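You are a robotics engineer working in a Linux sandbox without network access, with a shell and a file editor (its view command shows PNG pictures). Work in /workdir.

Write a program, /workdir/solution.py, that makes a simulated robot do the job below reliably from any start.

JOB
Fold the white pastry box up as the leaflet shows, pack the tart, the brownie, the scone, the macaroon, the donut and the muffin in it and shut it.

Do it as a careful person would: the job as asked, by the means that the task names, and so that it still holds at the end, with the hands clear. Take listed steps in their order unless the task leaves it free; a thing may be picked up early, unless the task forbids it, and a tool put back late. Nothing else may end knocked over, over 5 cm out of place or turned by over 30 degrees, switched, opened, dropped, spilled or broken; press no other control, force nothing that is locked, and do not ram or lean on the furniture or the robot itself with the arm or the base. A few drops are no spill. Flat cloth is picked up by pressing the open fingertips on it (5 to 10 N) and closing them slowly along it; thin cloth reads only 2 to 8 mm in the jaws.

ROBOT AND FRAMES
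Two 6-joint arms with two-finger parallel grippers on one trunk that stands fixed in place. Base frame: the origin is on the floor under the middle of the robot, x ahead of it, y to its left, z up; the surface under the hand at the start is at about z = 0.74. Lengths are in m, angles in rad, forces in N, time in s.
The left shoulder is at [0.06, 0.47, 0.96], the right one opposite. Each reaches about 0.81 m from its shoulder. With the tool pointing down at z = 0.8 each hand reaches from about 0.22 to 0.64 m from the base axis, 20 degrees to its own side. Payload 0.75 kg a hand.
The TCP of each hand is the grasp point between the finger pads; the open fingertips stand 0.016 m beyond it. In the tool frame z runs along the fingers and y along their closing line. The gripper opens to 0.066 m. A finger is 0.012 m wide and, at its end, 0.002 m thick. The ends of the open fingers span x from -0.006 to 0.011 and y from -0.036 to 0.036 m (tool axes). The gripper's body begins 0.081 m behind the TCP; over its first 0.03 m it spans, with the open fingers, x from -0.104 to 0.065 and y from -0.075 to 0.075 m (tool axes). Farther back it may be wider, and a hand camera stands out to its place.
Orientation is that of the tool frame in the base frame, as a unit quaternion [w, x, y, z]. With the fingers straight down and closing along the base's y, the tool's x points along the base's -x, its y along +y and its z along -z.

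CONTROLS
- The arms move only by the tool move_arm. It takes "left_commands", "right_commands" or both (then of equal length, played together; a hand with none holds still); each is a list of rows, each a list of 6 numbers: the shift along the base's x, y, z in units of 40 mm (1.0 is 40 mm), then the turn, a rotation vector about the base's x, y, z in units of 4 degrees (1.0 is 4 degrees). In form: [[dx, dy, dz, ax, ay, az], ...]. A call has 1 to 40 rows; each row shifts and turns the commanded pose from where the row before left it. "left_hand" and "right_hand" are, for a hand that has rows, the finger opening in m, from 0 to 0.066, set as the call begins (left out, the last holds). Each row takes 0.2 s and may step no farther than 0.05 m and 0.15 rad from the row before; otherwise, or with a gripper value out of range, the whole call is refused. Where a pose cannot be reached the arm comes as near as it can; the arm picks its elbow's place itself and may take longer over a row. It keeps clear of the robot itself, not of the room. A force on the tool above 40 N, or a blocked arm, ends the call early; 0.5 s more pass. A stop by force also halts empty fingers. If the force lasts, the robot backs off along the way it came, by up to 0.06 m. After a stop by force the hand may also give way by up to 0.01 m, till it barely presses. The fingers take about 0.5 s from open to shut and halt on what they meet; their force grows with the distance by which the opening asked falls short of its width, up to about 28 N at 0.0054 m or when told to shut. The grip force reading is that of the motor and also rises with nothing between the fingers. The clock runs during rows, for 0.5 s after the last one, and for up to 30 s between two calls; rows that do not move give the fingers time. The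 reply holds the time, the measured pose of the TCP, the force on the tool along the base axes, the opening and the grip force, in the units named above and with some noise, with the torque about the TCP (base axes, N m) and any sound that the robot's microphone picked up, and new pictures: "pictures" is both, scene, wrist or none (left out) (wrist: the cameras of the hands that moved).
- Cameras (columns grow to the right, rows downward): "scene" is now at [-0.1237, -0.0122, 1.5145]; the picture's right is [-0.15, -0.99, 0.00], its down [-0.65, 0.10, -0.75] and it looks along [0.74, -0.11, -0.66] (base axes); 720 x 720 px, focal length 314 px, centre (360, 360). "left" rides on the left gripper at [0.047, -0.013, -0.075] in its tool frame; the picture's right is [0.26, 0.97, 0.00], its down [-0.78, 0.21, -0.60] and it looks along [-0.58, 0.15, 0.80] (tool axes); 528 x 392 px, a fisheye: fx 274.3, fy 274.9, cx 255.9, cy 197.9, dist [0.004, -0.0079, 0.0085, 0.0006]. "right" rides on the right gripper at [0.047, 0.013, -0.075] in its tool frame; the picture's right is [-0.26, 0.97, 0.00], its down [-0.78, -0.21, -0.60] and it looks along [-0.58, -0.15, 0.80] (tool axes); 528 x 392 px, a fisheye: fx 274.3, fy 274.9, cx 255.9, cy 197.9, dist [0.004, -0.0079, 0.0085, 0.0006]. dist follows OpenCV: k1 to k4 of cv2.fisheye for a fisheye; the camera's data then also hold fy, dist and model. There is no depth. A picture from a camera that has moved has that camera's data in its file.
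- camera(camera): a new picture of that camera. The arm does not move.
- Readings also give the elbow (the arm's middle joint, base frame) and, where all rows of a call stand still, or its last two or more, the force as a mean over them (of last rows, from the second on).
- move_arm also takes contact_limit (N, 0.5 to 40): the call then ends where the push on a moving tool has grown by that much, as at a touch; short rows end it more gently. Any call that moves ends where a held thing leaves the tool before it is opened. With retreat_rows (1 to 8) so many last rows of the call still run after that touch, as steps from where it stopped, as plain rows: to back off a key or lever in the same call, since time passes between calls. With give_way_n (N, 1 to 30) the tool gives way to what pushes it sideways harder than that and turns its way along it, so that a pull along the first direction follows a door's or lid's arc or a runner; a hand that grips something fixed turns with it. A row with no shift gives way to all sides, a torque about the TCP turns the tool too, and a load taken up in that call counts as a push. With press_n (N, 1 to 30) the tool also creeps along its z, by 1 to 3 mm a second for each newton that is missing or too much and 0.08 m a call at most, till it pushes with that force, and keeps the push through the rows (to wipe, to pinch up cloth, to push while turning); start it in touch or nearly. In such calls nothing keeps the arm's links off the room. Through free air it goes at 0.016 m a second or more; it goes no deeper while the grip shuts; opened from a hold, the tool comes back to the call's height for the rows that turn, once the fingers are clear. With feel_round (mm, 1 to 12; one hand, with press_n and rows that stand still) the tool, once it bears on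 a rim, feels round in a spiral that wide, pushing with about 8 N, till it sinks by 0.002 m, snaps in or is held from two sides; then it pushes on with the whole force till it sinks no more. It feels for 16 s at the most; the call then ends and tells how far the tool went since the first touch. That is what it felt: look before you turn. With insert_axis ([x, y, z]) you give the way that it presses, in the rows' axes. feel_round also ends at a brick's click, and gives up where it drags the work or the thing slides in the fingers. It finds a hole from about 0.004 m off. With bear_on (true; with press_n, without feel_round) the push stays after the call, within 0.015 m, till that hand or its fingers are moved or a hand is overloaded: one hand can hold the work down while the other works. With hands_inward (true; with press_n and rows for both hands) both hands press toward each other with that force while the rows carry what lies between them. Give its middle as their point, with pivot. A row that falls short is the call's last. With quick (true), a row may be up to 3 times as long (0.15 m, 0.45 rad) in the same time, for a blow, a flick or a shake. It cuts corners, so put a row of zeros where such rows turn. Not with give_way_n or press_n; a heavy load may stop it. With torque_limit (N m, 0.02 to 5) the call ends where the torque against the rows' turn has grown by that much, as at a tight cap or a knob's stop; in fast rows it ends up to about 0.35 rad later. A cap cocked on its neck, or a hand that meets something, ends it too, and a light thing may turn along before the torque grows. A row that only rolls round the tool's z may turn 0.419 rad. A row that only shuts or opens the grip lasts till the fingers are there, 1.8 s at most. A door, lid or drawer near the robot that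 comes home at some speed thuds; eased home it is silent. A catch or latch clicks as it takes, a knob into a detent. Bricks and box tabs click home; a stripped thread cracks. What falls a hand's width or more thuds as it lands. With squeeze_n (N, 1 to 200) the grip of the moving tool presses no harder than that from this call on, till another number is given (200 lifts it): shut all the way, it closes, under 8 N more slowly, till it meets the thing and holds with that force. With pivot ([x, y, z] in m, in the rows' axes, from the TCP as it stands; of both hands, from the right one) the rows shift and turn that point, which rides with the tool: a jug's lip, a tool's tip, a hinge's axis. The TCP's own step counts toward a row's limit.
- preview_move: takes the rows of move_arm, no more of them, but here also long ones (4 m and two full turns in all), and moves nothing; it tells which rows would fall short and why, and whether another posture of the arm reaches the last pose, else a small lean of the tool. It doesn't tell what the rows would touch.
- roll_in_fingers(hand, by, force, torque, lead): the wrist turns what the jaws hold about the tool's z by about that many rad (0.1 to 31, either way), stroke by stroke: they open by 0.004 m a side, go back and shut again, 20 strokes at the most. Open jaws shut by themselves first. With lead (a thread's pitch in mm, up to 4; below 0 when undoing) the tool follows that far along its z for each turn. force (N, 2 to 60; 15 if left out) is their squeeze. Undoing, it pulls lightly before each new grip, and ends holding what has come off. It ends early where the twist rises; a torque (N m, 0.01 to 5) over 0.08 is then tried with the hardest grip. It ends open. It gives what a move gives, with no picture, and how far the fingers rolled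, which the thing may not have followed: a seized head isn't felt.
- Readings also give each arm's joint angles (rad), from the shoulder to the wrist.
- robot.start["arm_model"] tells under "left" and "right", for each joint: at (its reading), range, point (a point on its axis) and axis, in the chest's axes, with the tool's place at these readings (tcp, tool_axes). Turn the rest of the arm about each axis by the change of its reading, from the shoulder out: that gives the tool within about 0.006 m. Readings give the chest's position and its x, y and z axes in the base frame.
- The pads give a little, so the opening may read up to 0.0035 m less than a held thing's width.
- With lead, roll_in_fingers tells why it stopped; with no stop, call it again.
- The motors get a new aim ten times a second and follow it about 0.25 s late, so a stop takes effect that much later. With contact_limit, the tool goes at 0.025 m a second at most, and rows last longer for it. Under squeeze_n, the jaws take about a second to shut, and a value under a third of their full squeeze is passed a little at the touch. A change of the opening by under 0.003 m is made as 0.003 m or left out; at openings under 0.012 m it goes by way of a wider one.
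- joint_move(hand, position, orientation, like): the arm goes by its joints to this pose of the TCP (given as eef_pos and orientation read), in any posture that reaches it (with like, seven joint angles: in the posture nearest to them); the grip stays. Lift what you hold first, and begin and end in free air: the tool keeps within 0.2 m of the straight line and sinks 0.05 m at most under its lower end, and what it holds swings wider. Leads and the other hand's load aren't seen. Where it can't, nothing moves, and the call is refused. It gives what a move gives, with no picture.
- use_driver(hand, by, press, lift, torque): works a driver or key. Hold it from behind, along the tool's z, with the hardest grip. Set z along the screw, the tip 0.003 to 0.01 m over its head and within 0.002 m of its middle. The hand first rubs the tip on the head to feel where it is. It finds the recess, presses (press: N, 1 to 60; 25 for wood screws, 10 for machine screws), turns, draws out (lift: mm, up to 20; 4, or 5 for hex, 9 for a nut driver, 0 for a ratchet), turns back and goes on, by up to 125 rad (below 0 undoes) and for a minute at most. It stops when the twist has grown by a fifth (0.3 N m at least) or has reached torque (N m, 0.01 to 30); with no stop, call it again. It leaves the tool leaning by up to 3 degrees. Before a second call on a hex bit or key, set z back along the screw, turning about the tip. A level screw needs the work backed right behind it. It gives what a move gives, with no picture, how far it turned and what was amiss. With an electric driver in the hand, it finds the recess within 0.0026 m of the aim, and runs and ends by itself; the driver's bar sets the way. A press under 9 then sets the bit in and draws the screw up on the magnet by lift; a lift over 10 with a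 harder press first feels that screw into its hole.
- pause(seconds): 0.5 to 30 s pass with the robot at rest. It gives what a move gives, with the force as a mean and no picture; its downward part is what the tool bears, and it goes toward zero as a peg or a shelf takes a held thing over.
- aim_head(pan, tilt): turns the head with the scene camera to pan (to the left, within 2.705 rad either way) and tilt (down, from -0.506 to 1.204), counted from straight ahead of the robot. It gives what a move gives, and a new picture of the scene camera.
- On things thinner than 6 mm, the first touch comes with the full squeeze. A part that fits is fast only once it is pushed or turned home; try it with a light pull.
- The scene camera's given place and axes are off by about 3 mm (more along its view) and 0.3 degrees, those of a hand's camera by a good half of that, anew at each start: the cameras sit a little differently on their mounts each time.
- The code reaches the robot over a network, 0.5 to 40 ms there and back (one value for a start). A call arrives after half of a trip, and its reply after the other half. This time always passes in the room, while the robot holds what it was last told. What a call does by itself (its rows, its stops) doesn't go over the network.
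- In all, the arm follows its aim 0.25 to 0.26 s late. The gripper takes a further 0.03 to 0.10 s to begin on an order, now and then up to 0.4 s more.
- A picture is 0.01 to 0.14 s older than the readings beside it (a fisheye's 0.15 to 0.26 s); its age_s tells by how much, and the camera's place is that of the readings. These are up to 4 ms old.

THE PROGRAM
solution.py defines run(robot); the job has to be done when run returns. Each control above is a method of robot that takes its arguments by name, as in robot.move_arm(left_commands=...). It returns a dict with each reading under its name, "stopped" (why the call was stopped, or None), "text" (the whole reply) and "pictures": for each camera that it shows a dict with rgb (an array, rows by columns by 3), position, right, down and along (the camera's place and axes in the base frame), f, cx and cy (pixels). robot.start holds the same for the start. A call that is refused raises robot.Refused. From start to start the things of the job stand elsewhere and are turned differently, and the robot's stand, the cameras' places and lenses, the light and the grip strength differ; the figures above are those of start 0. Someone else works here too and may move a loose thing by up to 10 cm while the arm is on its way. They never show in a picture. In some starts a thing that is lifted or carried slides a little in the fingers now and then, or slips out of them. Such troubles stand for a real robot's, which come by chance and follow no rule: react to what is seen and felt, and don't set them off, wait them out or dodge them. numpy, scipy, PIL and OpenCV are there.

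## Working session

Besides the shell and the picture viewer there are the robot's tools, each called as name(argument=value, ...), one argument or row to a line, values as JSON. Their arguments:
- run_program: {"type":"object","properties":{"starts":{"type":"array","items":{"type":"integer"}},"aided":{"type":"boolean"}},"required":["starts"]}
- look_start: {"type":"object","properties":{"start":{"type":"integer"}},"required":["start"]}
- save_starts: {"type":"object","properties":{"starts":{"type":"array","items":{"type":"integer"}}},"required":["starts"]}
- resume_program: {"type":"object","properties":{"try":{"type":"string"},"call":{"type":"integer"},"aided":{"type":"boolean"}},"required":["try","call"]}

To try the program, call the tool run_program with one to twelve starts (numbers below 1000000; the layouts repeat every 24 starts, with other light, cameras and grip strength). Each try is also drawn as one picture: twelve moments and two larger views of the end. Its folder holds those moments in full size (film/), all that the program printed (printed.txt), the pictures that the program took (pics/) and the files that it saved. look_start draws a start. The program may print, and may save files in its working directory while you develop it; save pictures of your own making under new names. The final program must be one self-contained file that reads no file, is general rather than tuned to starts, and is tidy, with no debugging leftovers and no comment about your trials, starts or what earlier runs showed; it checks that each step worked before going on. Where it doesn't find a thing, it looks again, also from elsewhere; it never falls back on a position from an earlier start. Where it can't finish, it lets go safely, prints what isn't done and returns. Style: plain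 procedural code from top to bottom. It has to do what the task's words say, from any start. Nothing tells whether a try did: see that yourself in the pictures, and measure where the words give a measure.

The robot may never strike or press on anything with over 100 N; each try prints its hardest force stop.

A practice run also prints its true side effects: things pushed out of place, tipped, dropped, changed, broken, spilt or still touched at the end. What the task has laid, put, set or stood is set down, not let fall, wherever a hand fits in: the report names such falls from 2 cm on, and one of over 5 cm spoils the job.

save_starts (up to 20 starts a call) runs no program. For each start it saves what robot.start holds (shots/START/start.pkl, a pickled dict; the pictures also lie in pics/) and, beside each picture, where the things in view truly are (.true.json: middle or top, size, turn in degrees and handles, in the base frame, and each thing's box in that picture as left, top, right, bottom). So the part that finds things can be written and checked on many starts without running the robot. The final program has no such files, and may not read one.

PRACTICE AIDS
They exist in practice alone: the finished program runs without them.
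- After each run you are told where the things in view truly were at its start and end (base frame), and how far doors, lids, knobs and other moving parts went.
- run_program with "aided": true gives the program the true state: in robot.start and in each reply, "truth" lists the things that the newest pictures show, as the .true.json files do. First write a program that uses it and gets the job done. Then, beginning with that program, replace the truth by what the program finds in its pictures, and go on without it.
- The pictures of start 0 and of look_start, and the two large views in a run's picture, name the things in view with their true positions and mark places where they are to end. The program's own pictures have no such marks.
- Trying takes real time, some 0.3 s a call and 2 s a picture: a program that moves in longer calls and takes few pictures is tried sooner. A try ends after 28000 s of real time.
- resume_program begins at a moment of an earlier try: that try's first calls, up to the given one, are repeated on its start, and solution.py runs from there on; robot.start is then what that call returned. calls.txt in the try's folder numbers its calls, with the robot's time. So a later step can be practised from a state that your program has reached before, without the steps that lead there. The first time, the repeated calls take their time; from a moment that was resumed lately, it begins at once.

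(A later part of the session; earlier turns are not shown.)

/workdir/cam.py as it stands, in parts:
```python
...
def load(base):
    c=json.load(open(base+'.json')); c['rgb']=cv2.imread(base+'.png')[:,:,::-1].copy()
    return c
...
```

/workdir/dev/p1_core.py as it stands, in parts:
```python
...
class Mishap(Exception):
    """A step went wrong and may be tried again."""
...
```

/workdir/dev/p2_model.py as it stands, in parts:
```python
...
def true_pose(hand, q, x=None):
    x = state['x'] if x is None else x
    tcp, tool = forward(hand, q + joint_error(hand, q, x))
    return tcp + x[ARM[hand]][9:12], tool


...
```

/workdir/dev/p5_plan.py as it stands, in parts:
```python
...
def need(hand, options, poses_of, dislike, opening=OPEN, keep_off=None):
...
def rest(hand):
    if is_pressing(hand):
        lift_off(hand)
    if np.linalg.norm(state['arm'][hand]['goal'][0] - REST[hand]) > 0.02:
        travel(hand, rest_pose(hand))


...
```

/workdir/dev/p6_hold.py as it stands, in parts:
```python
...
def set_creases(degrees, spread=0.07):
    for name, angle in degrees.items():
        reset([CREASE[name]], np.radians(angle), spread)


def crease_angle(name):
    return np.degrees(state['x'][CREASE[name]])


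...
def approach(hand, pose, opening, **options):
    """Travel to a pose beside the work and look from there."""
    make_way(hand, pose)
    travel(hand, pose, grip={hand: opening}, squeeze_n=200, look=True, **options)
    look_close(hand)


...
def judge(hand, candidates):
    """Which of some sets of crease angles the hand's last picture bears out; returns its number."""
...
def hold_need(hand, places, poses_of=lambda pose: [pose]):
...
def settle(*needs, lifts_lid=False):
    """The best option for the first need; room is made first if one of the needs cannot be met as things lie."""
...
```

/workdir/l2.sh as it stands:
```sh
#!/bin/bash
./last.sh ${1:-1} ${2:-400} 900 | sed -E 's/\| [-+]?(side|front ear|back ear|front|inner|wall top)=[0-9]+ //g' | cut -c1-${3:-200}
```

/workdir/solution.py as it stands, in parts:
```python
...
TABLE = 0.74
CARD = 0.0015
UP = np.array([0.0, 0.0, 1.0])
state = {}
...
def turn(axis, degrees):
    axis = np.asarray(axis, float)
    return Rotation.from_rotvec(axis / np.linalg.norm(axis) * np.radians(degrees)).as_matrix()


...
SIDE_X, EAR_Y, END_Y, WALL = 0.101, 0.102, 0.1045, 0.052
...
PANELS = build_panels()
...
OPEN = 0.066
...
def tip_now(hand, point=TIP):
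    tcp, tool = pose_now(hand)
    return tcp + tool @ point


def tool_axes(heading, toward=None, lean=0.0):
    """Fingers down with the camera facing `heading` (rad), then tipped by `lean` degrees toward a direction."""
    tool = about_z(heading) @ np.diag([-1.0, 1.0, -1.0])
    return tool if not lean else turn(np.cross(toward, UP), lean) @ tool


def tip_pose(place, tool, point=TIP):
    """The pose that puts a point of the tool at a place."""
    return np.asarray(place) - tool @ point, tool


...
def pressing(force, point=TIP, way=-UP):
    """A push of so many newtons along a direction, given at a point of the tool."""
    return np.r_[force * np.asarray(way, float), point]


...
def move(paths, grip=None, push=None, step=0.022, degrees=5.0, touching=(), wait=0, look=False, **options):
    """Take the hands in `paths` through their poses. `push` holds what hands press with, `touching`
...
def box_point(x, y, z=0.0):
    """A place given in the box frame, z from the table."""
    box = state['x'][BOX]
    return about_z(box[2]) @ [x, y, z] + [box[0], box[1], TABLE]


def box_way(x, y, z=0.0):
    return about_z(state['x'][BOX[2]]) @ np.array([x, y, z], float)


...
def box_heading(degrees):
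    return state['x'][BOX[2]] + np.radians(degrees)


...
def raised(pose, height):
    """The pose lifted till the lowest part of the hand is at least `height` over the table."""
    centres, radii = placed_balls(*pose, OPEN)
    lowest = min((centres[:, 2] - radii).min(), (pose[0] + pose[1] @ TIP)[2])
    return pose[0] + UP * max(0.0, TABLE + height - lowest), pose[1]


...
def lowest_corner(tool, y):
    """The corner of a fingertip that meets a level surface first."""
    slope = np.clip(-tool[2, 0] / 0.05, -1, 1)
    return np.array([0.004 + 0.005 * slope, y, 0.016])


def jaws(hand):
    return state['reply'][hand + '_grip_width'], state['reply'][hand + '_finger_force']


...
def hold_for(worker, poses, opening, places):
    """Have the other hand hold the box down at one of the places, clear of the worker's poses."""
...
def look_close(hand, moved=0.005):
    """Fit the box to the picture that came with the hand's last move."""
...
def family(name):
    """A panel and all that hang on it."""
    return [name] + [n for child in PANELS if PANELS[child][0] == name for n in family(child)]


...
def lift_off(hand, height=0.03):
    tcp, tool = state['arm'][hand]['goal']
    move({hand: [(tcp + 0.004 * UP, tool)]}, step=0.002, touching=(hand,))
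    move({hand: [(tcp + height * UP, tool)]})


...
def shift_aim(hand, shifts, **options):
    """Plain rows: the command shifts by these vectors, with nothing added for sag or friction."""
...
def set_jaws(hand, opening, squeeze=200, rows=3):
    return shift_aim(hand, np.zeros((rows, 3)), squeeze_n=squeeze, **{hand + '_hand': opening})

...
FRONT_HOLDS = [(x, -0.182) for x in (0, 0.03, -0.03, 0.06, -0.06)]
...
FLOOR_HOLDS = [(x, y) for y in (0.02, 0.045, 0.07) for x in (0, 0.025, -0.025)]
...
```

```bash
cd /workdir; ls runs | tail -30; python - <<'P'
import pickle
d=pickle.load(open('/workdir/true_pose.pkl','rb'))
print(type(d)); 
import itertools
if isinstance(d,dict):
    for k in list(d)[:3]: print(k,d[k])
else: print(d[:3])
P
cat shots/5/pics/*scene*.true.json 2>/dev/null | head -c 1500; ls shots/5
```

```text
052_start5
053_start5
054_start5
055_start5
056_start5
057_start5
058_start5
059_start5
060_start5
061_start5
062_start5
063_start5
064_start5
065_start5
066_start5
067_start5
068_start5
069_start5
070_start5
071_start5
072_start5
073_start5
075_start0
075_start14
075_start16
075_start17
075_start2
075_start20
075_start23
075_start7
<class 'dict'>
0 [0.46967799 0.20337189 0.21372806]
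1 [ 0.388508    0.15343113 -0.0189263 ]
2 [0.33612431 0.2396366  0.64969993]
{"time_s": 0.0, "things": [{"name": "white pastry box", "centre": [0.415, 0.226, 0.741], "size": [0.202, 0.209, 0.002], "yaw": -4.0, "tilt": 0, "foot_top_z": [0.74, 0.742], "box": [270, 284, 344, 339]}, {"name": "tart", "centre": [0.314, -0.241, 0.751], "size": [0.05, 0.049, 0.021], "yaw": -155.0, "tilt": 0, "foot_top_z": [0.74, 0.761], "box": [444, 335, 460, 351]}, {"name": "white pastry box inside", "top": [0.415, 0.227, 0.742], "size": [0.176, 0.176], "yaw": -4.0}, {"name": "brownie", "centre": [0.333, -0.323, 0.751], "size": [0.046, 0.044, 0.022], "yaw": -35.0, "tilt": 0, "foot_top_z": [0.74, 0.761], "box": [467, 330, 488, 350]}, {"name": "scone", "centre": [0.337, -0.135, 0.753], "size": [0.049, 0.048, 0.027], "yaw": -80.0, "tilt": 0, "foot_top_z": [0.74, 0.767], "box": [409, 327, 426, 343]}, {"name": "macaroon", "centre": [0.547, -0.065, 0.754], "size": [0.042, 0.041, 0.028], "yaw": -7.0, "tilt": 0, "foot_top_z": [0.74, 0.768], "box": [390, 278, 402, 290]}, {"name": "donut", "centre": [0.428, -0.306, 0.75], "size": [0.054, 0.051, 0.02], "yaw": 150.0, "tilt": 0, "foot_top_z": [0.74, 0.76], "box": [461, 308, 477, 323]}, {"name": "muffin", "centre": [0.493, -0.182, 0.755], "size": [0.048, 0.046, 0.03], "yaw": 65.0, "tilt": 0, "foot_top_z": [0.74, 0.77], "box": [424, 290, 438, 303]}, {"name": "white pastry box left front ear", "centre": [0.28, 0.103, 0.741], "handles": [[0.289, 0.08, 0.741]], "moves": "turns", "axis": [-1.0, 0.07, 0.0], "pivot": [0.281, 0.132, 0.741], "now"pics
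start.pkl
```

```bash
cd /workdir; ls runs/058_start5 runs/073_start5 | head -30; for r in 053 058; do tail -22 runs/${r}_start5/solution.py 2>/dev/null| cut -c1-250 | grep -v BLOB; done; grep -v '^ *$' runs/060_start5/printed.txt | sed -E 's/\| [-+]?(side|front ear|back ear|front|inner|wall top)=[0-9]+ //g' | cut -c1-220 | head -30
```

```text
runs/058_start5:
calls.txt
film
film.png
pics
printed.txt
solution.py
state_262.pkl

runs/073_start5:
calls.txt
film
film.png
pics
printed.txt
solution.py
state_366.pkl
state_378.pkl
state_385.pkl
state_394.pkl
        d=np.r_[target[:2]-state['x'][BOX[:2]],0.1*(target[2]-state['x'][BOX[2]])]
        if np.abs(d).max()<0.012: break
        hold(hand,plan_hold(hand,[(0,0),(0,0.03)])[0],10); slide_box(hand,target); lift_off(hand,0.07); see()

def resync():
    for h in HANDS:
        state['arm'][h]['trim'][:]=0; state['arm'][h]['doubt']=np.tile(np.diag([0.004 ** 2, 0.002 ** 2]), (6, 1, 1)); state['arm'][h]['doubt'][1, 1, 1] = 0.004 ** 2
        forget_aim(h); fix_aim(h)
        g=state['arm'][h]['goal']
        for d in (0.02,0.005,0.02): move({h:[(g[0]+d*UP+[d/2,0,0],g[1])]})
def run(robot):
    spot = crease_spot('front', -0.012, 1, -30)
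    def show(): print(in_box(tip_now('right',inner_tip(spot,-jaws('right')[0])))*1000,in_box(tip_now('right',inner_tip(spot,jaws('right')[0])))[1:]*1000,jaws('right'),state['reply']['right_ft_force'],parts(state['reply']))
    move({'right':[inner_pose(spot,0.024,0.012,-3,0.03)]},touching=('right',),step=0.004,look=True); show()
    move({'right':[inner_pose(spot,0.024,0.005,-3,0.03)]},touching=('right',),step=0.004,look=True); show()
    for w in (0.02,0.012,0.0):
        move({'right':[outer_pose(spot,-0.002,0.005,-3,w)]},grip={'right':w},touching=('right',),wait=4,look=True); show()
    move({'right':[outer_pose(spot,-0.012,0.008,-3,0.05)]},grip={'right':0.05},touching=('right',),wait=4,look=True); show()
    print(state['sounds']); see(); save_state()
    print(' '*3500)

def resync():
    for h in HANDS:
        state['arm'][h]['trim'][:]=0; state['arm'][h]['doubt']=np.tile(np.diag([0.004 ** 2, 0.002 ** 2]), (6, 1, 1)); state['arm'][h]['doubt'][1, 1, 1] = 0.004 ** 2
        forget_aim(h); fix_aim(h)
        g=state['arm'][h]['goal']
        for d in (0.02,0.005,0.02): move({h:[(g[0]+d*UP+[d/2,0,0],g[1])]})
def fine():
    return ' '.join('%s=%.1f'%(n,ang(n)) for n in ('front','top','inner'))
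def run(robot):
    spot = crease_spot('front', -0.012, 1, -30)
    def show(): print(in_box(tip_now('right',inner_tip(spot,-jaws('right')[0])))*1000,jaws('right'),state['reply']['right_ft_force'],fine())
    for n in (7,14,200):
        move({'right':[outer_pose(spot,-0.009,0.02,0,0.024)]},grip={'right':0.024},squeeze_n=200,step=0.004,look=True); look_close('right'); spot = crease_spot('front', -0.012, 1, -30)
        move({'right':[outer_pose(spot,-0.0012,0.02,0,0.007)]},grip={'right':0.0},squeeze_n=n,wait=7,touching=('right',),look=True); show()
        move({'right':[outer_pose(spot,-0.0012,0.008,0,0.007)]},push={'right':pressing(min(2*n,30))},step=0.002,wait=3,look=True); show()
        move({'right':[outer_pose(spot,-0.0012,in_box(tip_now('right'))[2]-0.003,0,0.007)]},wait=2,touching=('right',),look=True); show()
    set_jaws('right',0.03)
    print(state['sounds']); see(); save_state()
    print(' '*3500)
pitch (-0.06, 1, 30) 0.6838669153578719
   look 83 0.77 step [-0.1  1.1  5.3] vs truth [-0.4  7.6 11. ]
  grasp (0.0054, 30.7)
281 over BOX[0.389, 0.137, 0.786] 4 t25 share 0.97 [387.2 153.5  60.1] [-1.1  6.5  1.6] [25, -7]
wing wing- (-1,) 0.0
   look 103 0.32 step [0. 0. 0.] vs truth [-1.2  6.8  2.6]
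  grasp (0.0008, 30.9)
  end (0.0008, 30.7) BOX[0.387, 0.138, 0.786] 4 t24 | -wing=122 | flap=-14 | -side=90
BOX[0.387, 0.138, 0.786] 4 t24 | -wing=122 | flap=-14 | -side=90
290 over BOX[0.388, 0.138, 0.788] 3 t25 | flap=-1 | -wing=62 share 0.85 [392.2 154.2  46.4] [ 4.5  7.6 -9.3] [23, -5, 68]
wing wing+ (1,) 0.3139695424711201
   look 95 0.37 step [0. 0. 0.] vs truth [  4.4   7.7 -11.8]
  grasp (0.0011, 31.6)
  end (0.0008, 31.0) BOX[0.391, 0.137, 0.787] 2 t23 | +wing=125 | flap=-5 | lid=1
BOX[0.391, 0.137, 0.787] 2 t23 | +wing=125 | flap=-5 | lid=1
299 over BOX[0.389, 0.138, 0.791] 3 t25 | flap=-1 | +wing=64 share 0.90 [394.5 155.5  46.4] [ 5.9  8.3 -8.9] [24, -6, 75]
flap (-1,) 0.0
   look 63 0.33 step [0. 0. 0.] vs truth [  6.    8.8 -10.8]
  grasp (0.0011, 31.2)
  end (0.0008, 30.8) BOX[0.389, 0.137, 0.793] 4 t25 | flap=138 | lid=-3 | +wing=64
BOX[0.389, 0.137, 0.793] 4 t25 | flap=138 | lid=-3 | +wing=64
308 over BOX[0.39, 0.137, 0.794] 4 t26 | flap=71 | lid=-5 | +wing=64 share 0.90 [394.9 155.5  51. ] [ 5.1  8.8 -9.7] [25, -8, 73]
310 over BOX[0.394, 0.146, 0.744] 0 t1 | flap=71 share 0.87 [395.  153.   -4.6] [  0.8   7.5 -10.7] []
```

```bash
cd /workdir; grep -v '^ *$' runs/073_start5/printed.txt | sed -E 's/\| [-+]?(side|front ear|front|inner|wall top)=[0-9]+ //g' | cut -c1-200 | head -60; tail -5 runs/073_start5/calls.txt | cut -c1-200; grep -v '^ *$' runs/058_start5/printed.txt | cut -c1-220 | head
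```

```text
311 cheat BOX[0.394, 0.146, 0.744] 0 t1 | -back ear=78
pinch back ear- (-1, 0) 0.0
   look 48 0.35 step [0. 0. 0.] vs truth [-0.1  5.9  5.9]
   0.034 (0.044, 0.1) 77.5 90.4
   0.0 (0.047, 0.1) 110.6 90.4
   -0.014 (0.04, 0.0) 129.2 90.4
   -0.024 (0.03, 0.0) 147.2 90.4
   -0.03 (0.0181, 0.1) 159.2 90.4
   -0.034 (0.0067, 18.3) 172.0 89.8
   (0.0065, 31.1)
   96.1 89.7
pinch back ear+ (1, 0) 0.0
   look 122 0.64 step [-1.6  0.6 12.6] vs truth [0.2 6.2 7.7]
   0.034 (0.0456, 0.1) 77.7 -99
   0.0 (0.0456, 0.0) 104.0 90.8
   -0.014 (0.0397, 0.0) 125.3 90.8
   -0.024 (0.0297, 0.3) 144.4 91.0
   -0.03 (0.0178, 0.2) 163.3 91.3
   -0.034 (0.0059, 27.6) 172.0 91.2
   (0.0059, 27.3)
   94.6 -99
flatten wing- (0.0, -1, 0) 0.13823415243480788
   look 42 0.63 step [  1.2   0.5 -12. ] vs truth [-1.1  7.8 11.8]
pin(D50.4 z1.4/4.9 w65.6 f0)
held(D50.4 z1.3/7.5 w22.4 f0 A=161.2)
(D44.7 z70.1/70.2 w65.9 f0 A=92.6)
flatten wing+ (0.0, 1, -20) 0.15619021142330794
   look 40 0.43 step [  3.4  -0.4 -36.7] vs truth [  1.    8.2 -13. ]
pin(D51.5 z0.5/3.9 w65.9 f0)
held(D56.5 z0.9/6.2 w20.0 f0 A=167.4)
(D43.3 z70.5/70.7 w65.6 f0 A=95.6)
366 cheat BOX[0.394, 0.146, 0.741] 0 t0 | +wing=96 | +back ear=94
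raise (-90,) 0.6841426199021096
BOX[0.394, 0.146, 0.748] 0 t2 | flap=71 | lid=13 | -wing=92
(40, 0) BOX[0.395, 0.146, 0.748] 0 t2 | flap=71 | lid=14 | -wing=92
(60, 0) BOX[0.395, 0.146, 0.748] 0 t2 | lid=13 | flap=71 | -wing=92
(80, 0) BOX[0.395, 0.147, 0.748] 0 t2 | lid=12 | flap=71 | -wing=92
(90, 10) BOX[0.395, 0.147, 0.747] 0 t1 | lid=10 | flap=71 | -wing=92
(90, 30) BOX[0.395, 0.147, 0.747] 0 t1 | lid=30 | flap=71 | -wing=92
BOX[0.395, 0.147, 0.747] 0 t1 | lid=30 | flap=71 | -wing=92
380  +wing=96 | -wing=92 | BOX[0.394, 0.147, 0.744] 0 t1 | flap=71 | lid=19
385 73 +wing=96 | -wing=92 | BOX[0.396, 0.146, 0.741] 0 t0 | back=91 | flap=71 | lid=73
front (-0.012, 1, -10, -25) 0.4098644437191469
  !! 388 ['stopped in row 10 (right hand): the arm was blocked (hand on something outside); the commanded pose is now the measured one']
   look 18 0.29 step [0. 0. 0.] vs truth [ -3.7   6.2 148. ]
390 on lid +wing=96 | -wing=92 | BOX[0.398, 0.151, 0.741] -8 t0 | flap=72 | lid=76
394 backed +wing=96 | -wing=92 | BOX[0.394, 0.144, 0.741] -5 t0 | flap=72 | lid=77
396 [-12.1 -90.2  69.8] +wing=96 | -wing=92 | BOX[0.392, 0.143, 0.741] -4 t0 | flap=110 | lid=78
398 [-11.5 -89.8  49.1] +wing=95 | -wing=92 | BOX[0.392, 0.143, 0.741] -3 t0 | flap=112 | lid=87
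400 [ -11.9 -117.    56. ] +wing=95 | -wing=92 | BOX[0.39, 0.13, 0.741] -3 t0 | flap=91 | lid=86
402 [  -5.7 -107.7   55.4] +wing=95 | -wing=92 | flap=92 | lid=86
404 pressed +wing=95 | -wing=92 | flap=92 | lid=86
406 off +wing=95 | -wing=92 | flap=91 | lid=87
408 clear +wing=95 | -wing=92 | BOX[0.394, 0.137, 0.741] -2 t0 | back=87 | flap=91 | lid=87
410 later +wing=95 | -wing=92 | BOX[0.394, 0.137, 0.741] -2 t0 | back=87 | flap=91 | lid=87
406 695.3 s camera
407 697.2 s move_arm
408 697.2 s camera
409 717.7 s pause
410 717.8 s camera
   look 20 0.87 step [2.2 6.8 3.7] vs truth [ 1.3  7.1 16.6]
[ -14.1 -105.3   17.3] (0.0059, 7.2) [-5.1, -9.5, 3.4] front=89.8 top=73.8 inner=106.5
  !! 251 ['heard: click, click']
[ -14.6 -104.3    4.6] (0.0059, 7.6) [-2.7, -5.6, 11.1] front=89.6 top=88.2 inner=92.3
[ -13.3 -103.7    6.9] (0.0059, 7.8) [-5.9, -14.6, -3.7] front=89.5 top=88.2 inner=92.3
   look 36 0.92 step [-0.5  4.9  1.4] vs truth [ 0.2 11.8 13. ]
[ -12.1 -102.7   18.9] (0.0057, 15.7) [-5.7, -13.4, 2.7] front=90.0 top=88.1 inner=92.4
  !! 255 ['right hand out of reach, approached as far as the arm can: row 3 (row 3: joint 2 at its end (1 is at the shoulder); short by 0.019 m and 0.035 rad)']
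[ -14.6 -105.4   10.4] (0.0057, 13.4) [2.5, 3.6, 18.2] front=89.5 top=88.2 inner=92.3
  !! 256 ['right hand out of reach, approached as far as the arm can: row 1 (row 1: joint 2 at its end (1 is at the shoulder); short by 0.006 m and 0.017 rad)']
```

```bash
cd /workdir; cat > dev/p7_fold.py <<'E'
# ---------------------------------------------------------------- working at a crease
# A spot is a place on a crease with a way to stand over it: the jaws close across the crease, `finger`
# is the outer one, and the tool leans along the crease. Depths run inward from the crease, heights up
# from the table; a tilt leans the hand's body inward.

def crease_spot(name, offset, finger, lean):
    _, crease, reach, _ = PANELS[name]
    inward = -box_way(*reach)
    along = np.cross(inward, UP)
    tool = turn(inward, lean) @ tool_axes(np.arctan2(along[1], along[0]) + (np.pi if finger > 0 else 0))
    return {'at': box_point(*crease) + offset * along, 'inward': inward, 'along': along, 'tool': tool, 'finger': finger}


def inner_tip(spot, opening):
    """The inner fingertip in the tool frame; the outer one for an opening below zero."""
    return lowest_corner(spot['tool'], -spot['finger'] * opening / 2)


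def inner_pose(spot, depth, height, tilt, opening):
    tool = turn(-spot['along'], tilt) @ spot['tool']
    return tip_pose(spot['at'] + depth * spot['inward'] + height * UP, tool, inner_tip(spot, opening))


def outer_pose(spot, depth, height, tilt, opening):
    return inner_pose(spot, depth, height, tilt, -opening)


def tip_heights(hand, spot):
    """Heights of the inner and the outer fingertip over the table."""
    return np.array([tip_now(hand, inner_tip(spot, s * jaws(hand)[0]))[2] - TABLE for s in (1, -1)])


def tip_depth(hand, spot):
    return (tip_now(hand, inner_tip(spot, jaws(hand)[0])) - spot['at']) @ spot['inward']


def pin(hand, spot, depth, height, tilt, opening, force, share=1.0, degrees=4.0, **options):
    """Press with the inner fingertip, which bears `share` of the force; the outer one bears the rest."""
    push = pressing(force, inner_tip(spot, (2 * share - 1) * opening))
    move({hand: [inner_pose(spot, depth, height, tilt, opening)]}, push={hand: push}, step=0.004, degrees=degrees, **options)


def check_jaws(hand, what, low=0.0004, high=0.003):
    if not low <= jaws(hand)[0] <= high:
        raise Mishap(f'{what} is not in the jaws')


def grasp_card(hand, pose, what, *limits):
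    move({hand: [pose]}, step=0.01)
    set_jaws(hand, 0.0, rows=4)
    check_jaws(hand, what, *limits)


def spring_back(degrees):
    """The angle a crease keeps after it was bent this far."""
    return max(0.0, 0.55 * (degrees - 12))


# ---------------------------------------------------------------- the side walls

SIDES = ('side+', 'side-')
SWEEP_OPENING = 0.03


def lift_need(name):
    return need('left', product(np.arange(-0.08, 0.081, 0.02), (1, -1), (0, 6, -6, 12, -12)),
                lambda *option: [inner_pose(crease_spot(name, *option), 0.008, 0.0, tilt, OPEN) for tilt in (-4, 12, 28)],
                lambda offset, finger, lean: (offset / 0.2) ** 2 + (lean / 12) ** 2)


def land(spot, depth):
    """Set the outer fingertip on the table and then the inner one on the card, `depth` inside the crease.
    Returns the depth to aim at for that, and the heights at which the inner and the outer one touched."""
    aim = depth
    for _ in range(3):
        move({'left': [inner_pose(spot, aim, 0.012, -4.5, OPEN)]}, step=0.004)
        pin('left', spot, aim, 0.0045, -4.5, OPEN, 10, share=0, wait=1)
        error = tip_depth('left', spot) - depth
        if abs(error) < 0.0013:
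            break
        aim -= 0.8 * error
    outer = tip_heights('left', spot)[1]
    pin('left', spot, aim, CARD, 0.5, OPEN, 10, degrees=2, wait=1)
    return aim, np.array([tip_heights('left', spot)[0], outer])


def pinch_up(spot, depth, touch, gap, tilts):
    """Pin the floor with the inner fingertip, catch the wall's edge with the outer one and tilt the hand.
    Returns the angle at which the wall was last felt between the fingers."""
    tilt = -np.degrees((touch[0] - touch[1] - gap) / OPEN) - 0.2
    for _ in range(3):
        pin('left', spot, depth, touch[0], tilt, OPEN, 20, share=0.7 if gap else 0.5, degrees=1, wait=1)
        error = np.diff(tip_heights('left', spot) - touch)[0] - gap
        if abs(error) < 0.0003 + gap:
            break
        tilt -= 1.3 * np.degrees(error / OPEN)
    shift_aim('left', np.outer([1, 1, 1, 1, 0, 0], 0.001 * spot['inward']), squeeze_n=7, left_hand=0.03 if gap else WALL)
    depth, reached = tip_depth('left', spot), 0.0
    for tilt in tilts:
        pin('left', spot, depth + 0.002, touch[0], tilt, jaws('left')[0], 18, degrees=5)
        opening, force = jaws('left')
        if force < 2.5 or opening < WALL - 0.002:
            break
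        reached = np.degrees(np.arcsin(np.clip((tip_heights('left', spot)[1] - touch[1] + 2 * gap) / WALL, 0, 1)))
    move({'left': [inner_pose(spot, depth, 0.008, tilt, jaws('left')[0])]}, touching=('left',), step=0.004, wait=1)
    move({'left': [inner_pose(spot, 0.006, 0.016, 0, OPEN)]}, grip={'left': OPEN}, squeeze_n=200, look=True)
    return reached


def lift_side(name):
    """Pinch a side wall off the table till a fingertip fits under its edge."""
    option, depth, most = settle(lift_need(name)), OPEN - WALL - 0.0035, 0.0
    approach('left', inner_pose(crease_spot(name, *option), depth, 0.018, -4.5, OPEN), OPEN)
    for number in range(6):
        spot = crease_spot(name, *option)
        if most < 17:
            aim, touch = land(spot, depth - 0.001 * (number % 3))
            most = max(most, pinch_up(spot, aim, touch, 0.0, (8, 14)))
        else:
            most = max(most, pinch_up(spot, aim, touch, 0.001, (12, 22, 28)))
        set_creases({name: spring_back(most)}, 0.04)
        look_close('left')
        if most > 30:
            return
    if most < 24:
        raise Mishap('the side wall stays on the table')


def sweep_pose(spot, angle, bite, tilt):
    """The outer finger carries a wall at this angle, with the wall's edge `bite` above the fingertip."""
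    angle, lean = np.radians(angle), np.radians(min(-tilt, 90 - angle))
    height = max(WALL * np.sin(angle) - bite * np.cos(lean) + CARD, 0.002)
    return outer_pose(spot, bite * np.sin(lean) - WALL * np.cos(angle), height, tilt, SWEEP_OPENING)


def sweep_poses(name, offset, finger, lean, tilt):
    return [sweep_pose(crease_spot(name, offset, finger, lean), angle, 0.012, tilt) for angle in (0, 90, 150)]


def sweep_need(name):
    return need('left', product((0.0, 0.03, -0.03, 0.06, -0.06), (1, -1), range(-40, 41, 10), (-18, -12)),
                lambda *option: sweep_poses(name, *option),
                lambda offset, finger, lean, tilt: (offset / 0.15) ** 2 + (lean / 55) ** 2 + ((tilt + 18) / 25) ** 2, SWEEP_OPENING)


def sweep_over(spot, tilt, start):
    """Get the outer finger under a wall's edge, carry the wall over, press it down and let it spring back.
    Returns whether it went nearly flat."""
    finger, bite = inner_tip(spot, -SWEEP_OPENING), np.clip(WALL * np.sin(np.radians(start)), 0.004, 0.014)
    tcp, tool = sweep_pose(spot, start, bite, tilt)
    move({'left': [(tcp - 0.009 * spot['inward'], tool)]}, push={'left': pressing(2, finger)}, step=0.006, wait=1)
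    move({'left': [(tcp, tool)]}, push={'left': pressing(5, finger, spot['inward'])}, step=0.003, wait=1)
    rising = [sweep_pose(spot, angle, bite + 0.002, tilt) for angle in np.arange(start + 8, max(60, start + 9), 8)]
    move({'left': rising}, push={'left': pressing(4, finger, spot['inward'])}, step=0.012)
    poses = [sweep_pose(spot, angle, 0.014, tilt) for angle in range(70, 161, 10)]
    move({'left': poses[int(max(0, start - 55) / 10):]}, touching=('left',), step=0.012)
    for _ in range(10):
        height = tip_heights('left', spot)[1]
        if height < 0.0095:
            break
        angle = 183 - np.degrees(np.arcsin(np.clip((height - 0.002) / 0.042, 0, 1)))
        move({'left': [sweep_pose(spot, angle, 0.011, tilt)]}, push={'left': pressing(25, finger)}, wait=8)
    flat = tip_heights('left', spot)[1] < 0.014
    move({'left': poses[-2::-1] + [raised(poses[0], 0.09)]}, touching=('left',), step=0.015, look=True)
    return flat


def fold_side(name):
    if crease_angle(name) < 5:
        lift_side(name)
    *option, tilt = settle(sweep_need(name), hold_need('right', FRONT_HOLDS))
    hold_for('left', sweep_poses(name, *option, tilt), SWEEP_OPENING, FRONT_HOLDS)
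    spot, start = crease_spot(name, *option), crease_angle(name)
    tcp, tool = sweep_pose(spot, start, 0.0, tilt)
    approach('left', (tcp - 0.01 * spot['inward'] + 0.012 * UP, tool), SWEEP_OPENING)
    flat = sweep_over(crease_spot(name, *option), tilt, start)
    ears = family(name)[1:]
    outcomes = [dict(zip([name] + ears, angles)) for angles in ((90, -41, -41), (45, 0, 0), (25, 0, 0), (start / 2, 0, 0))]
    if judge('left', outcomes) != 0 or not flat:
        raise Mishap('the side wall does not stand')


# ---------------------------------------------------------------- the ears

EARS = ('back ear-', 'front ear-', 'front ear+', 'back ear+')
EAR_PINCH = ((0.034, 0.044), (0.0, 0.046), (-0.014, 0.04), (-0.024, 0.03), (-0.03, 0.018), (-0.034, 0.003))


def ear_pose(name, flip, lean, angle, height=0.036, slant=4):
    """The jaws hold an ear, bent by this angle, near its free end; the side wall is held nearly upright."""
    end, inward = box_way(*PANELS[name][2]), -box_way(*PANELS[PANELS[name][0]][2])
    swing = turn(np.cross(inward, UP), slant) @ turn(np.cross(end, inward), angle)
    tool = tool_axes(np.arctan2(end[1], end[0]) + flip * np.pi, end, lean)
    hinge = box_point(0, 0, CARD) + EAR_Y * end - SIDE_X * inward
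    return tip_pose(hinge + swing @ (0.04 * end + height * UP), swing @ tool)


def ear_poses(name, *option):
    return [ear_pose(name, *option, angle) for angle in range(-30, 151, 30)]


def ear_need(name):
    return need('left', product((0, 1), range(-20, 21, 5)), lambda *option: ear_poses(name, *option),
                lambda flip, lean: (lean / 30) ** 2, 0.02)


def fold_ear(name):
    """Take an ear by its faces and turn it in, well past the square."""
    option = settle(ear_need(name), hold_need('right', FRONT_HOLDS))
    hold_for('left', ear_poses(name, *option), 0.02, FRONT_HOLDS)
    start = np.clip(crease_angle(name), -30, 90)
    approach('left', ear_pose(name, *option, start, 0.07), 0.055)
    try:
        grasp_card('left', ear_pose(name, *option, start), 'the ear')
        move({'left': [ear_pose(name, *option, angle) for angle in np.arange(152, start, -8)[::-1]]}, degrees=8.2, touching=('left',), wait=2)
        check_jaws('left', 'the ear')
    except Mishap:
        let_go()
        approach('left', ear_pose(name, *option, 30, 0.1), OPEN)
        judge('left', [{name: angle} for angle in (-41, -10, 20, 50, 78)])
        raise
    move({'left': [ear_pose(name, *option, angle, slant=(angle - 112) / 8) for angle in range(144, 79, -8)]}, degrees=8.2, touching=('left',))
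    set_jaws('left', 0.025)
    move({'left': [ear_pose(name, *option, 80, 0.075, 0)]})
    set_creases({name: 78})


def squeeze_pose(name, finger, lean, beyond, opening, height=0.03):
    """The outer finger lies outside a side wall, `beyond` the crease of one of its ears."""
    side = PANELS[name][0]
    spot = crease_spot(side, (EAR_Y + beyond) * PANELS[name][2][1] * PANELS[side][2][0], finger, lean)
    return outer_pose(spot, -0.001 - min(opening / 8, 0.003), height, 0, opening)


def squeeze_need(name):
    return need('left', product((1, -1), range(-20, 21, 10)), lambda *option: [squeeze_pose(name, *option, *step) for step in EAR_PINCH[::2]],
                lambda finger, lean: (lean / 30) ** 2, 0.04)


def squeeze_ear(name):
    """Press a back ear flat against its side wall, so that it springs back no farther than the box's end."""
    option = settle(squeeze_need(name), hold_need('right', FRONT_HOLDS))
    hold_for('left', [squeeze_pose(name, *option, *step) for step in EAR_PINCH], 0.046, FRONT_HOLDS)
    approach('left', squeeze_pose(name, *option, *EAR_PINCH[0], 0.075), EAR_PINCH[0][1])
    for beyond, opening in EAR_PINCH:
        move({'left': [squeeze_pose(name, *option, beyond, opening)]}, grip={'left': opening}, touching=('left',), step=0.01, wait=1)
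    set_jaws('left', 0.0, rows=10)
    check_jaws('left', 'the ear', 0.0022, 0.01)
    for beyond, opening in EAR_PINCH[-3:0:-1]:
        move({'left': [squeeze_pose(name, *option, beyond, opening)]}, grip={'left': opening}, touching=('left',), step=0.01)
    move({'left': [squeeze_pose(name, *option, 0.02, 0.046, height) for height in (0.03, 0.075)]})
    set_creases({name: 95})


# ---------------------------------------------------------------- the front wall
# Paths: depth and height of a fingertip, and for the roll also the tilt and the opening.

TIP_PITCHES = (0, 15, 30, 45)
PIN_HOLDS = [(x, -0.141) for x in (0, 0.01, -0.01)]
RAISE_PATH = ((-0.115, 0.012), (-0.088, 0.012), (-0.078, 0.035), (-0.06, 0.053), (-0.035, 0.064), (-0.012, 0.066))
ROLL_PATH = ((-0.1, 0.046, -30, 0.02), (-0.08, 0.052, -30, 0.02), (-0.06, 0.072, -30, 0.02), (-0.036, 0.086, -30, 0.02),
             (-0.02, 0.09, -30, 0.046), (0.0, 0.092, -30, 0.046), (0.019, 0.087, -30, 0.046), (0.031, 0.076, -30, 0.046),
             (0.0375, 0.064, -30, 0.046), (0.038, 0.054, -26, 0.045), (0.033, 0.039, -20, 0.038), (0.028, 0.032, -16, 0.032),
             (0.023, 0.027, -12, 0.026), (0.017, 0.023, -8, 0.02), (0.011, 0.021, -5, 0.013),
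             (0.024, 0.018, -3, 0.03), (0.024, 0.005, -3, 0.03))


def tipped_pose(sign, y, flip, lean, pitch, height=0.028):
    """The jaws hold a side wall while the box is tipped up about its front crease."""
    back, tip = box_way(0, 1), turn(box_way(1, 0), pitch)
    tool = tip @ tool_axes(box_heading(90 + 180 * flip), -back, lean)
    return tip_pose(box_point(0, -END_Y) + tip @ ((END_Y + y) * back + box_way(sign * SIDE_X, 0, height)), tool)


def tip_need():
    return need('left', product((-1, 1), (0.05, 0.03), (0, 1), (20, 10)),
                lambda *option: [tipped_pose(*option, pitch) for pitch in TIP_PITCHES],
                lambda sign, y, flip, lean: 0.1 * (lean < 20) + 0.1 * (y < 0.05), 0.01,
                lid_balls([{'floor': pitch} for pitch in TIP_PITCHES]))


def tip_front():
    """Crease the front wall: the right hand pins it while the left one tips the box up by a side wall."""
    option = settle(tip_need(), hold_need('right', PIN_HOLDS), lifts_lid=True)
    hold_for('left', [tipped_pose(*option, pitch) for pitch in TIP_PITCHES], 0.01, PIN_HOLDS)
    approach('left', tipped_pose(*option, 0, 0.07), 0.04)
    grasp_card('left', tipped_pose(*option, 0), 'the side wall')
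    move({'left': [tipped_pose(*option, pitch) for pitch in range(5, 46, 5)]}, touching=('left',), step=0.014, wait=6)
    move({'left': [tipped_pose(*option, pitch) for pitch in range(40, 19, -5)]}, touching=('left',), step=0.014)
    lift_off('right', 0.07)
    move({'left': [tipped_pose(*option, pitch) for pitch in range(15, -1, -5)]}, touching=('left',), step=0.014)
    check_jaws('left', 'the side wall')
    set_jaws('left', 0.03)
    move({'left': [tipped_pose(*option, 0, 0.08)]})
    set_creases({'front': 13})


def front_need(poses_of, opening, keep_off=None):
    """The right hand works at the front crease; `poses_of` gives its poses for a spot."""
    return need('right', product((0.0, 0.012, -0.012), (1, -1), range(-40, 41, 10)), lambda *option: poses_of(crease_spot('front', *option)),
                lambda offset, finger, lean: (offset / 0.12) ** 2 + (lean / 55) ** 2, opening, keep_off)


def raise_poses(spot):
    return [outer_pose(spot, depth, height, -25, SWEEP_OPENING) for depth, height in RAISE_PATH]


def raise_front():
    """Get the outer finger under the front wall and stand it up."""
    if crease_angle('front') < 6:
        tip_front()
    option = settle(front_need(raise_poses, SWEEP_OPENING), hold_need('left', FLOOR_HOLDS))
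    hold_for('right', raise_poses(crease_spot('front', *option)), SWEEP_OPENING, FLOOR_HOLDS)
    approach('right', outer_pose(crease_spot('front', *option), -0.115, 0.04, -25, SWEEP_OPENING), SWEEP_OPENING)
    spot = crease_spot('front', *option)
    poses = raise_poses(spot)
    move({'right': poses[:2]}, step=0.008, touching=('right',))
    move({'right': poses[2:]}, push={'right': pressing(2, inner_tip(spot, -SWEEP_OPENING), spot['inward'])}, step=0.008, wait=8)
    move({'right': [outer_pose(spot, *step, -25, SWEEP_OPENING) for step in ((-0.03, 0.085), (-0.06, 0.11), (-0.1, 0.11))]}, look=True)
    if judge('right', [{'front': angle} for angle in (38, 15, 2)]) != 0:
        raise Mishap('the front wall stays down')


def roll_poses(spot):
    return [inner_pose(spot, *step) for step in ROLL_PATH]


def roll_needs():
    def telling(spot):
        return roll_poses(spot)[::4] + [outer_pose(spot, 0.0, 0.0, 0, 0.007)]

    return front_need(telling, 0.03), hold_need('left', FLOOR_HOLDS)


def press_tabs_home(option, squeeze):
    """Squeeze the rolled wall lightly and stroke it downward, so that its tabs slide into their slots."""
    move({'right': [outer_pose(crease_spot('front', *option), -0.009, 0.02, 0, 0.024)]}, grip={'right': 0.024}, squeeze_n=200, step=0.004)
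    spot = crease_spot('front', *option)
    move({'right': [outer_pose(spot, -0.0012, 0.02, 0, 0.007)]}, grip={'right': 0.0}, squeeze_n=squeeze, wait=7, touching=('right',))
    move({'right': [outer_pose(spot, -0.0012, 0.008, 0, 0.007)]}, push={'right': pressing(2 * squeeze)}, step=0.002, wait=3)


def roll_front():
    """The inner finger rolls the inner wall over the ears while the outer one keeps the front wall upright."""
    if crease_angle('front') < 25:
        raise_front()
    option, clicks = settle(*roll_needs()), state['clicks']
    hold_for('right', roll_poses(crease_spot('front', *option)), 0.046, FLOOR_HOLDS)
    approach('right', inner_pose(crease_spot('front', *option), -0.11, 0.085, -30, 0.02), 0.02, height=0.11)
    spot = crease_spot('front', *option)
    for pose, (_, height, _, opening) in zip(roll_poses(spot), ROLL_PATH[:-2]):
        push = pressing(2.5, inner_tip(spot, opening), spot['inward'] if height > 0.07 else -UP)
        move({'right': [pose]}, grip={'right': opening}, push={'right': push}, step=0.008, wait=1)
    move({'right': roll_poses(spot)[-2:]}, grip={'right': 0.03}, touching=('right',), step=0.004, wait=1)
    for opening in (0.02, 0.012, 0.0):
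        move({'right': [outer_pose(spot, -0.002, 0.005, -3, opening)]}, grip={'right': opening}, touching=('right',), wait=5)
    for squeeze in (7, 10, 14):
        if state['clicks'] < clicks + 2:
            press_tabs_home(option, squeeze)
    move({'right': [outer_pose(spot, -0.012, height, 0, 0.03) for height in (0.015, 0.03, 0.09)]}, grip={'right': 0.03}, squeeze_n=200,
         touching=('right',), step=0.01, look=True)
    if state['clicks'] == clicks:
        judge('right', [dict(zip(family('front'), angles)) for angles in ((40, 0, 10), (42, 10, 40), (45, 35, 55), (90, 74, 105))])
        raise Mishap('the tabs did not click home')
    set_creases({'front': 90, 'top': 88, 'inner': 92}, 0.005)
    set_creases(dict.fromkeys(SIDES + EARS[1:3], 90), 0.005)


def wall_needs():
    needs = [make(name) for name in SIDES for make in (lift_need, sweep_need)] + [ear_need(name) for name in EARS]
    return needs + [squeeze_need(name) for name in EARS[::3]] + [hold_need('right', FRONT_HOLDS), tip_need(), hold_need('right', PIN_HOLDS)]


E
sed -n 1,12p dev/e20.py | cut -c1-200; grep -n "def raise_back" -A22 runs/068_start5/solution.py | head -5; grep -v '^ *$' runs/068_start5/printed.txt | sed -E 's/\| [-+]?(side|front ear|back ear|front|inner|wall top)=[0-9]+ //g' | cut -c1-200 | head -20
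```

```text
def run(robot):
    load_state(robot,BLOB); hand='left'
    for name in ('side+','side-'):
        option, tilt, poses = plan_sweep(hand, name, (0.0, 0.03,-0.03), (-12,-18))
        spot=crease_spot(name,*option)
        travel(hand,sweep_pose(spot,45,0.014,tilt,SWEEP_OPENING),grip={hand:SWEEP_OPENING})
        poses=[sweep_pose(spot,a,0.014,tilt,SWEEP_OPENING) for a in range(60,161,10)]
        move({hand:poses},touching=(hand,),step=0.012)
        press_flat(hand,spot,tilt)
        move({hand:poses[-2::-1]+[raised(poses[0],0.09)]},touching=(hand,),step=0.015)
        see()
    save_state()
1521:def raise_back():
1522-    """The right hand tips the box till the left one gets under the lid, which then stands the back wall up."""
1523-    path = [(back, 0) for back in range(25, 91, 5)] + [(90, lid) for lid in range(5, 31, 5)]
1524-    option, trouble = best_of('left', product(range(-90, -29, 15)), lambda heading: [push_pose(heading, *step) for step in path[::3]],
1525-                              lambda heading: ((heading + 90) / 90) ** 2, 0.0)
raise (-90,) 0.6328297979521363
BOX[0.4, 0.133, 0.744] 0 t1 | flap=99 | lid=13 | +wing=86
(40, 0) BOX[0.4, 0.133, 0.744] 0 t1 | flap=99 | lid=14 | +wing=86
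(60, 0) BOX[0.4, 0.133, 0.744] 0 t1 | flap=99 | lid=13 | +wing=86
(80, 0) BOX[0.4, 0.133, 0.744] 0 t1 | flap=99 | lid=12 | +wing=86
(90, 10) BOX[0.4, 0.134, 0.743] 0 t1 | flap=99 | lid=11 | +wing=86
(90, 30) BOX[0.401, 0.134, 0.743] 0 t1 | lid=31 | flap=99 | +wing=86
BOX[0.401, 0.134, 0.743] 0 t1 | lid=31 | flap=99 | +wing=86
413  +wing=86 | BOX[0.401, 0.134, 0.742] 0 t0 | flap=99 | lid=8 | wall top=90
416  +wing=86 | BOX[0.401, 0.134, 0.742] 0 t0 | flap=99 | lid=31 | wall top=90
420 40 +wing=86 | -wing=94 | BOX[0.403, 0.118, 0.741] -2 t0 | back=91 | flap=99 | lid=36 | wall top=89
422 50 +wing=86 | -wing=94 | BOX[0.404, 0.085, 0.741] -2 t0 | back=91 | flap=99 | lid=36 | wall top=89
424 60 +wing=86 | -wing=94 | BOX[0.403, 0.044, 0.741] -2 t0 | back=91 | flap=99 | lid=32 | wall top=89
426 70 +back ear=95 | +wing=86 | -wing=94 | BOX[0.403, 0.013, 0.741] -2 t0 | back=91 | lid=30 | wall top=89
428 80 +back ear=95 | -wing=94 | BOX[0.401, -0.03, 0.741] -4 t0 | back=80 | lid=24 | wall top=89
430 90 +back ear=94 | -wing=94 | BOX[0.401, -0.035, 0.741] -4 t0 | back=84 | lid=24 | wall top=89
432 press +back ear=94 | -wing=94 | BOX[0.401, -0.035, 0.741] -4 t0 | back=84 | lid=24 | wall top=89
435 off +wing=86 | -wing=94 | BOX[0.401, -0.044, 0.741] -5 t0 | flap=99 | lid=21 | wall top=89
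```

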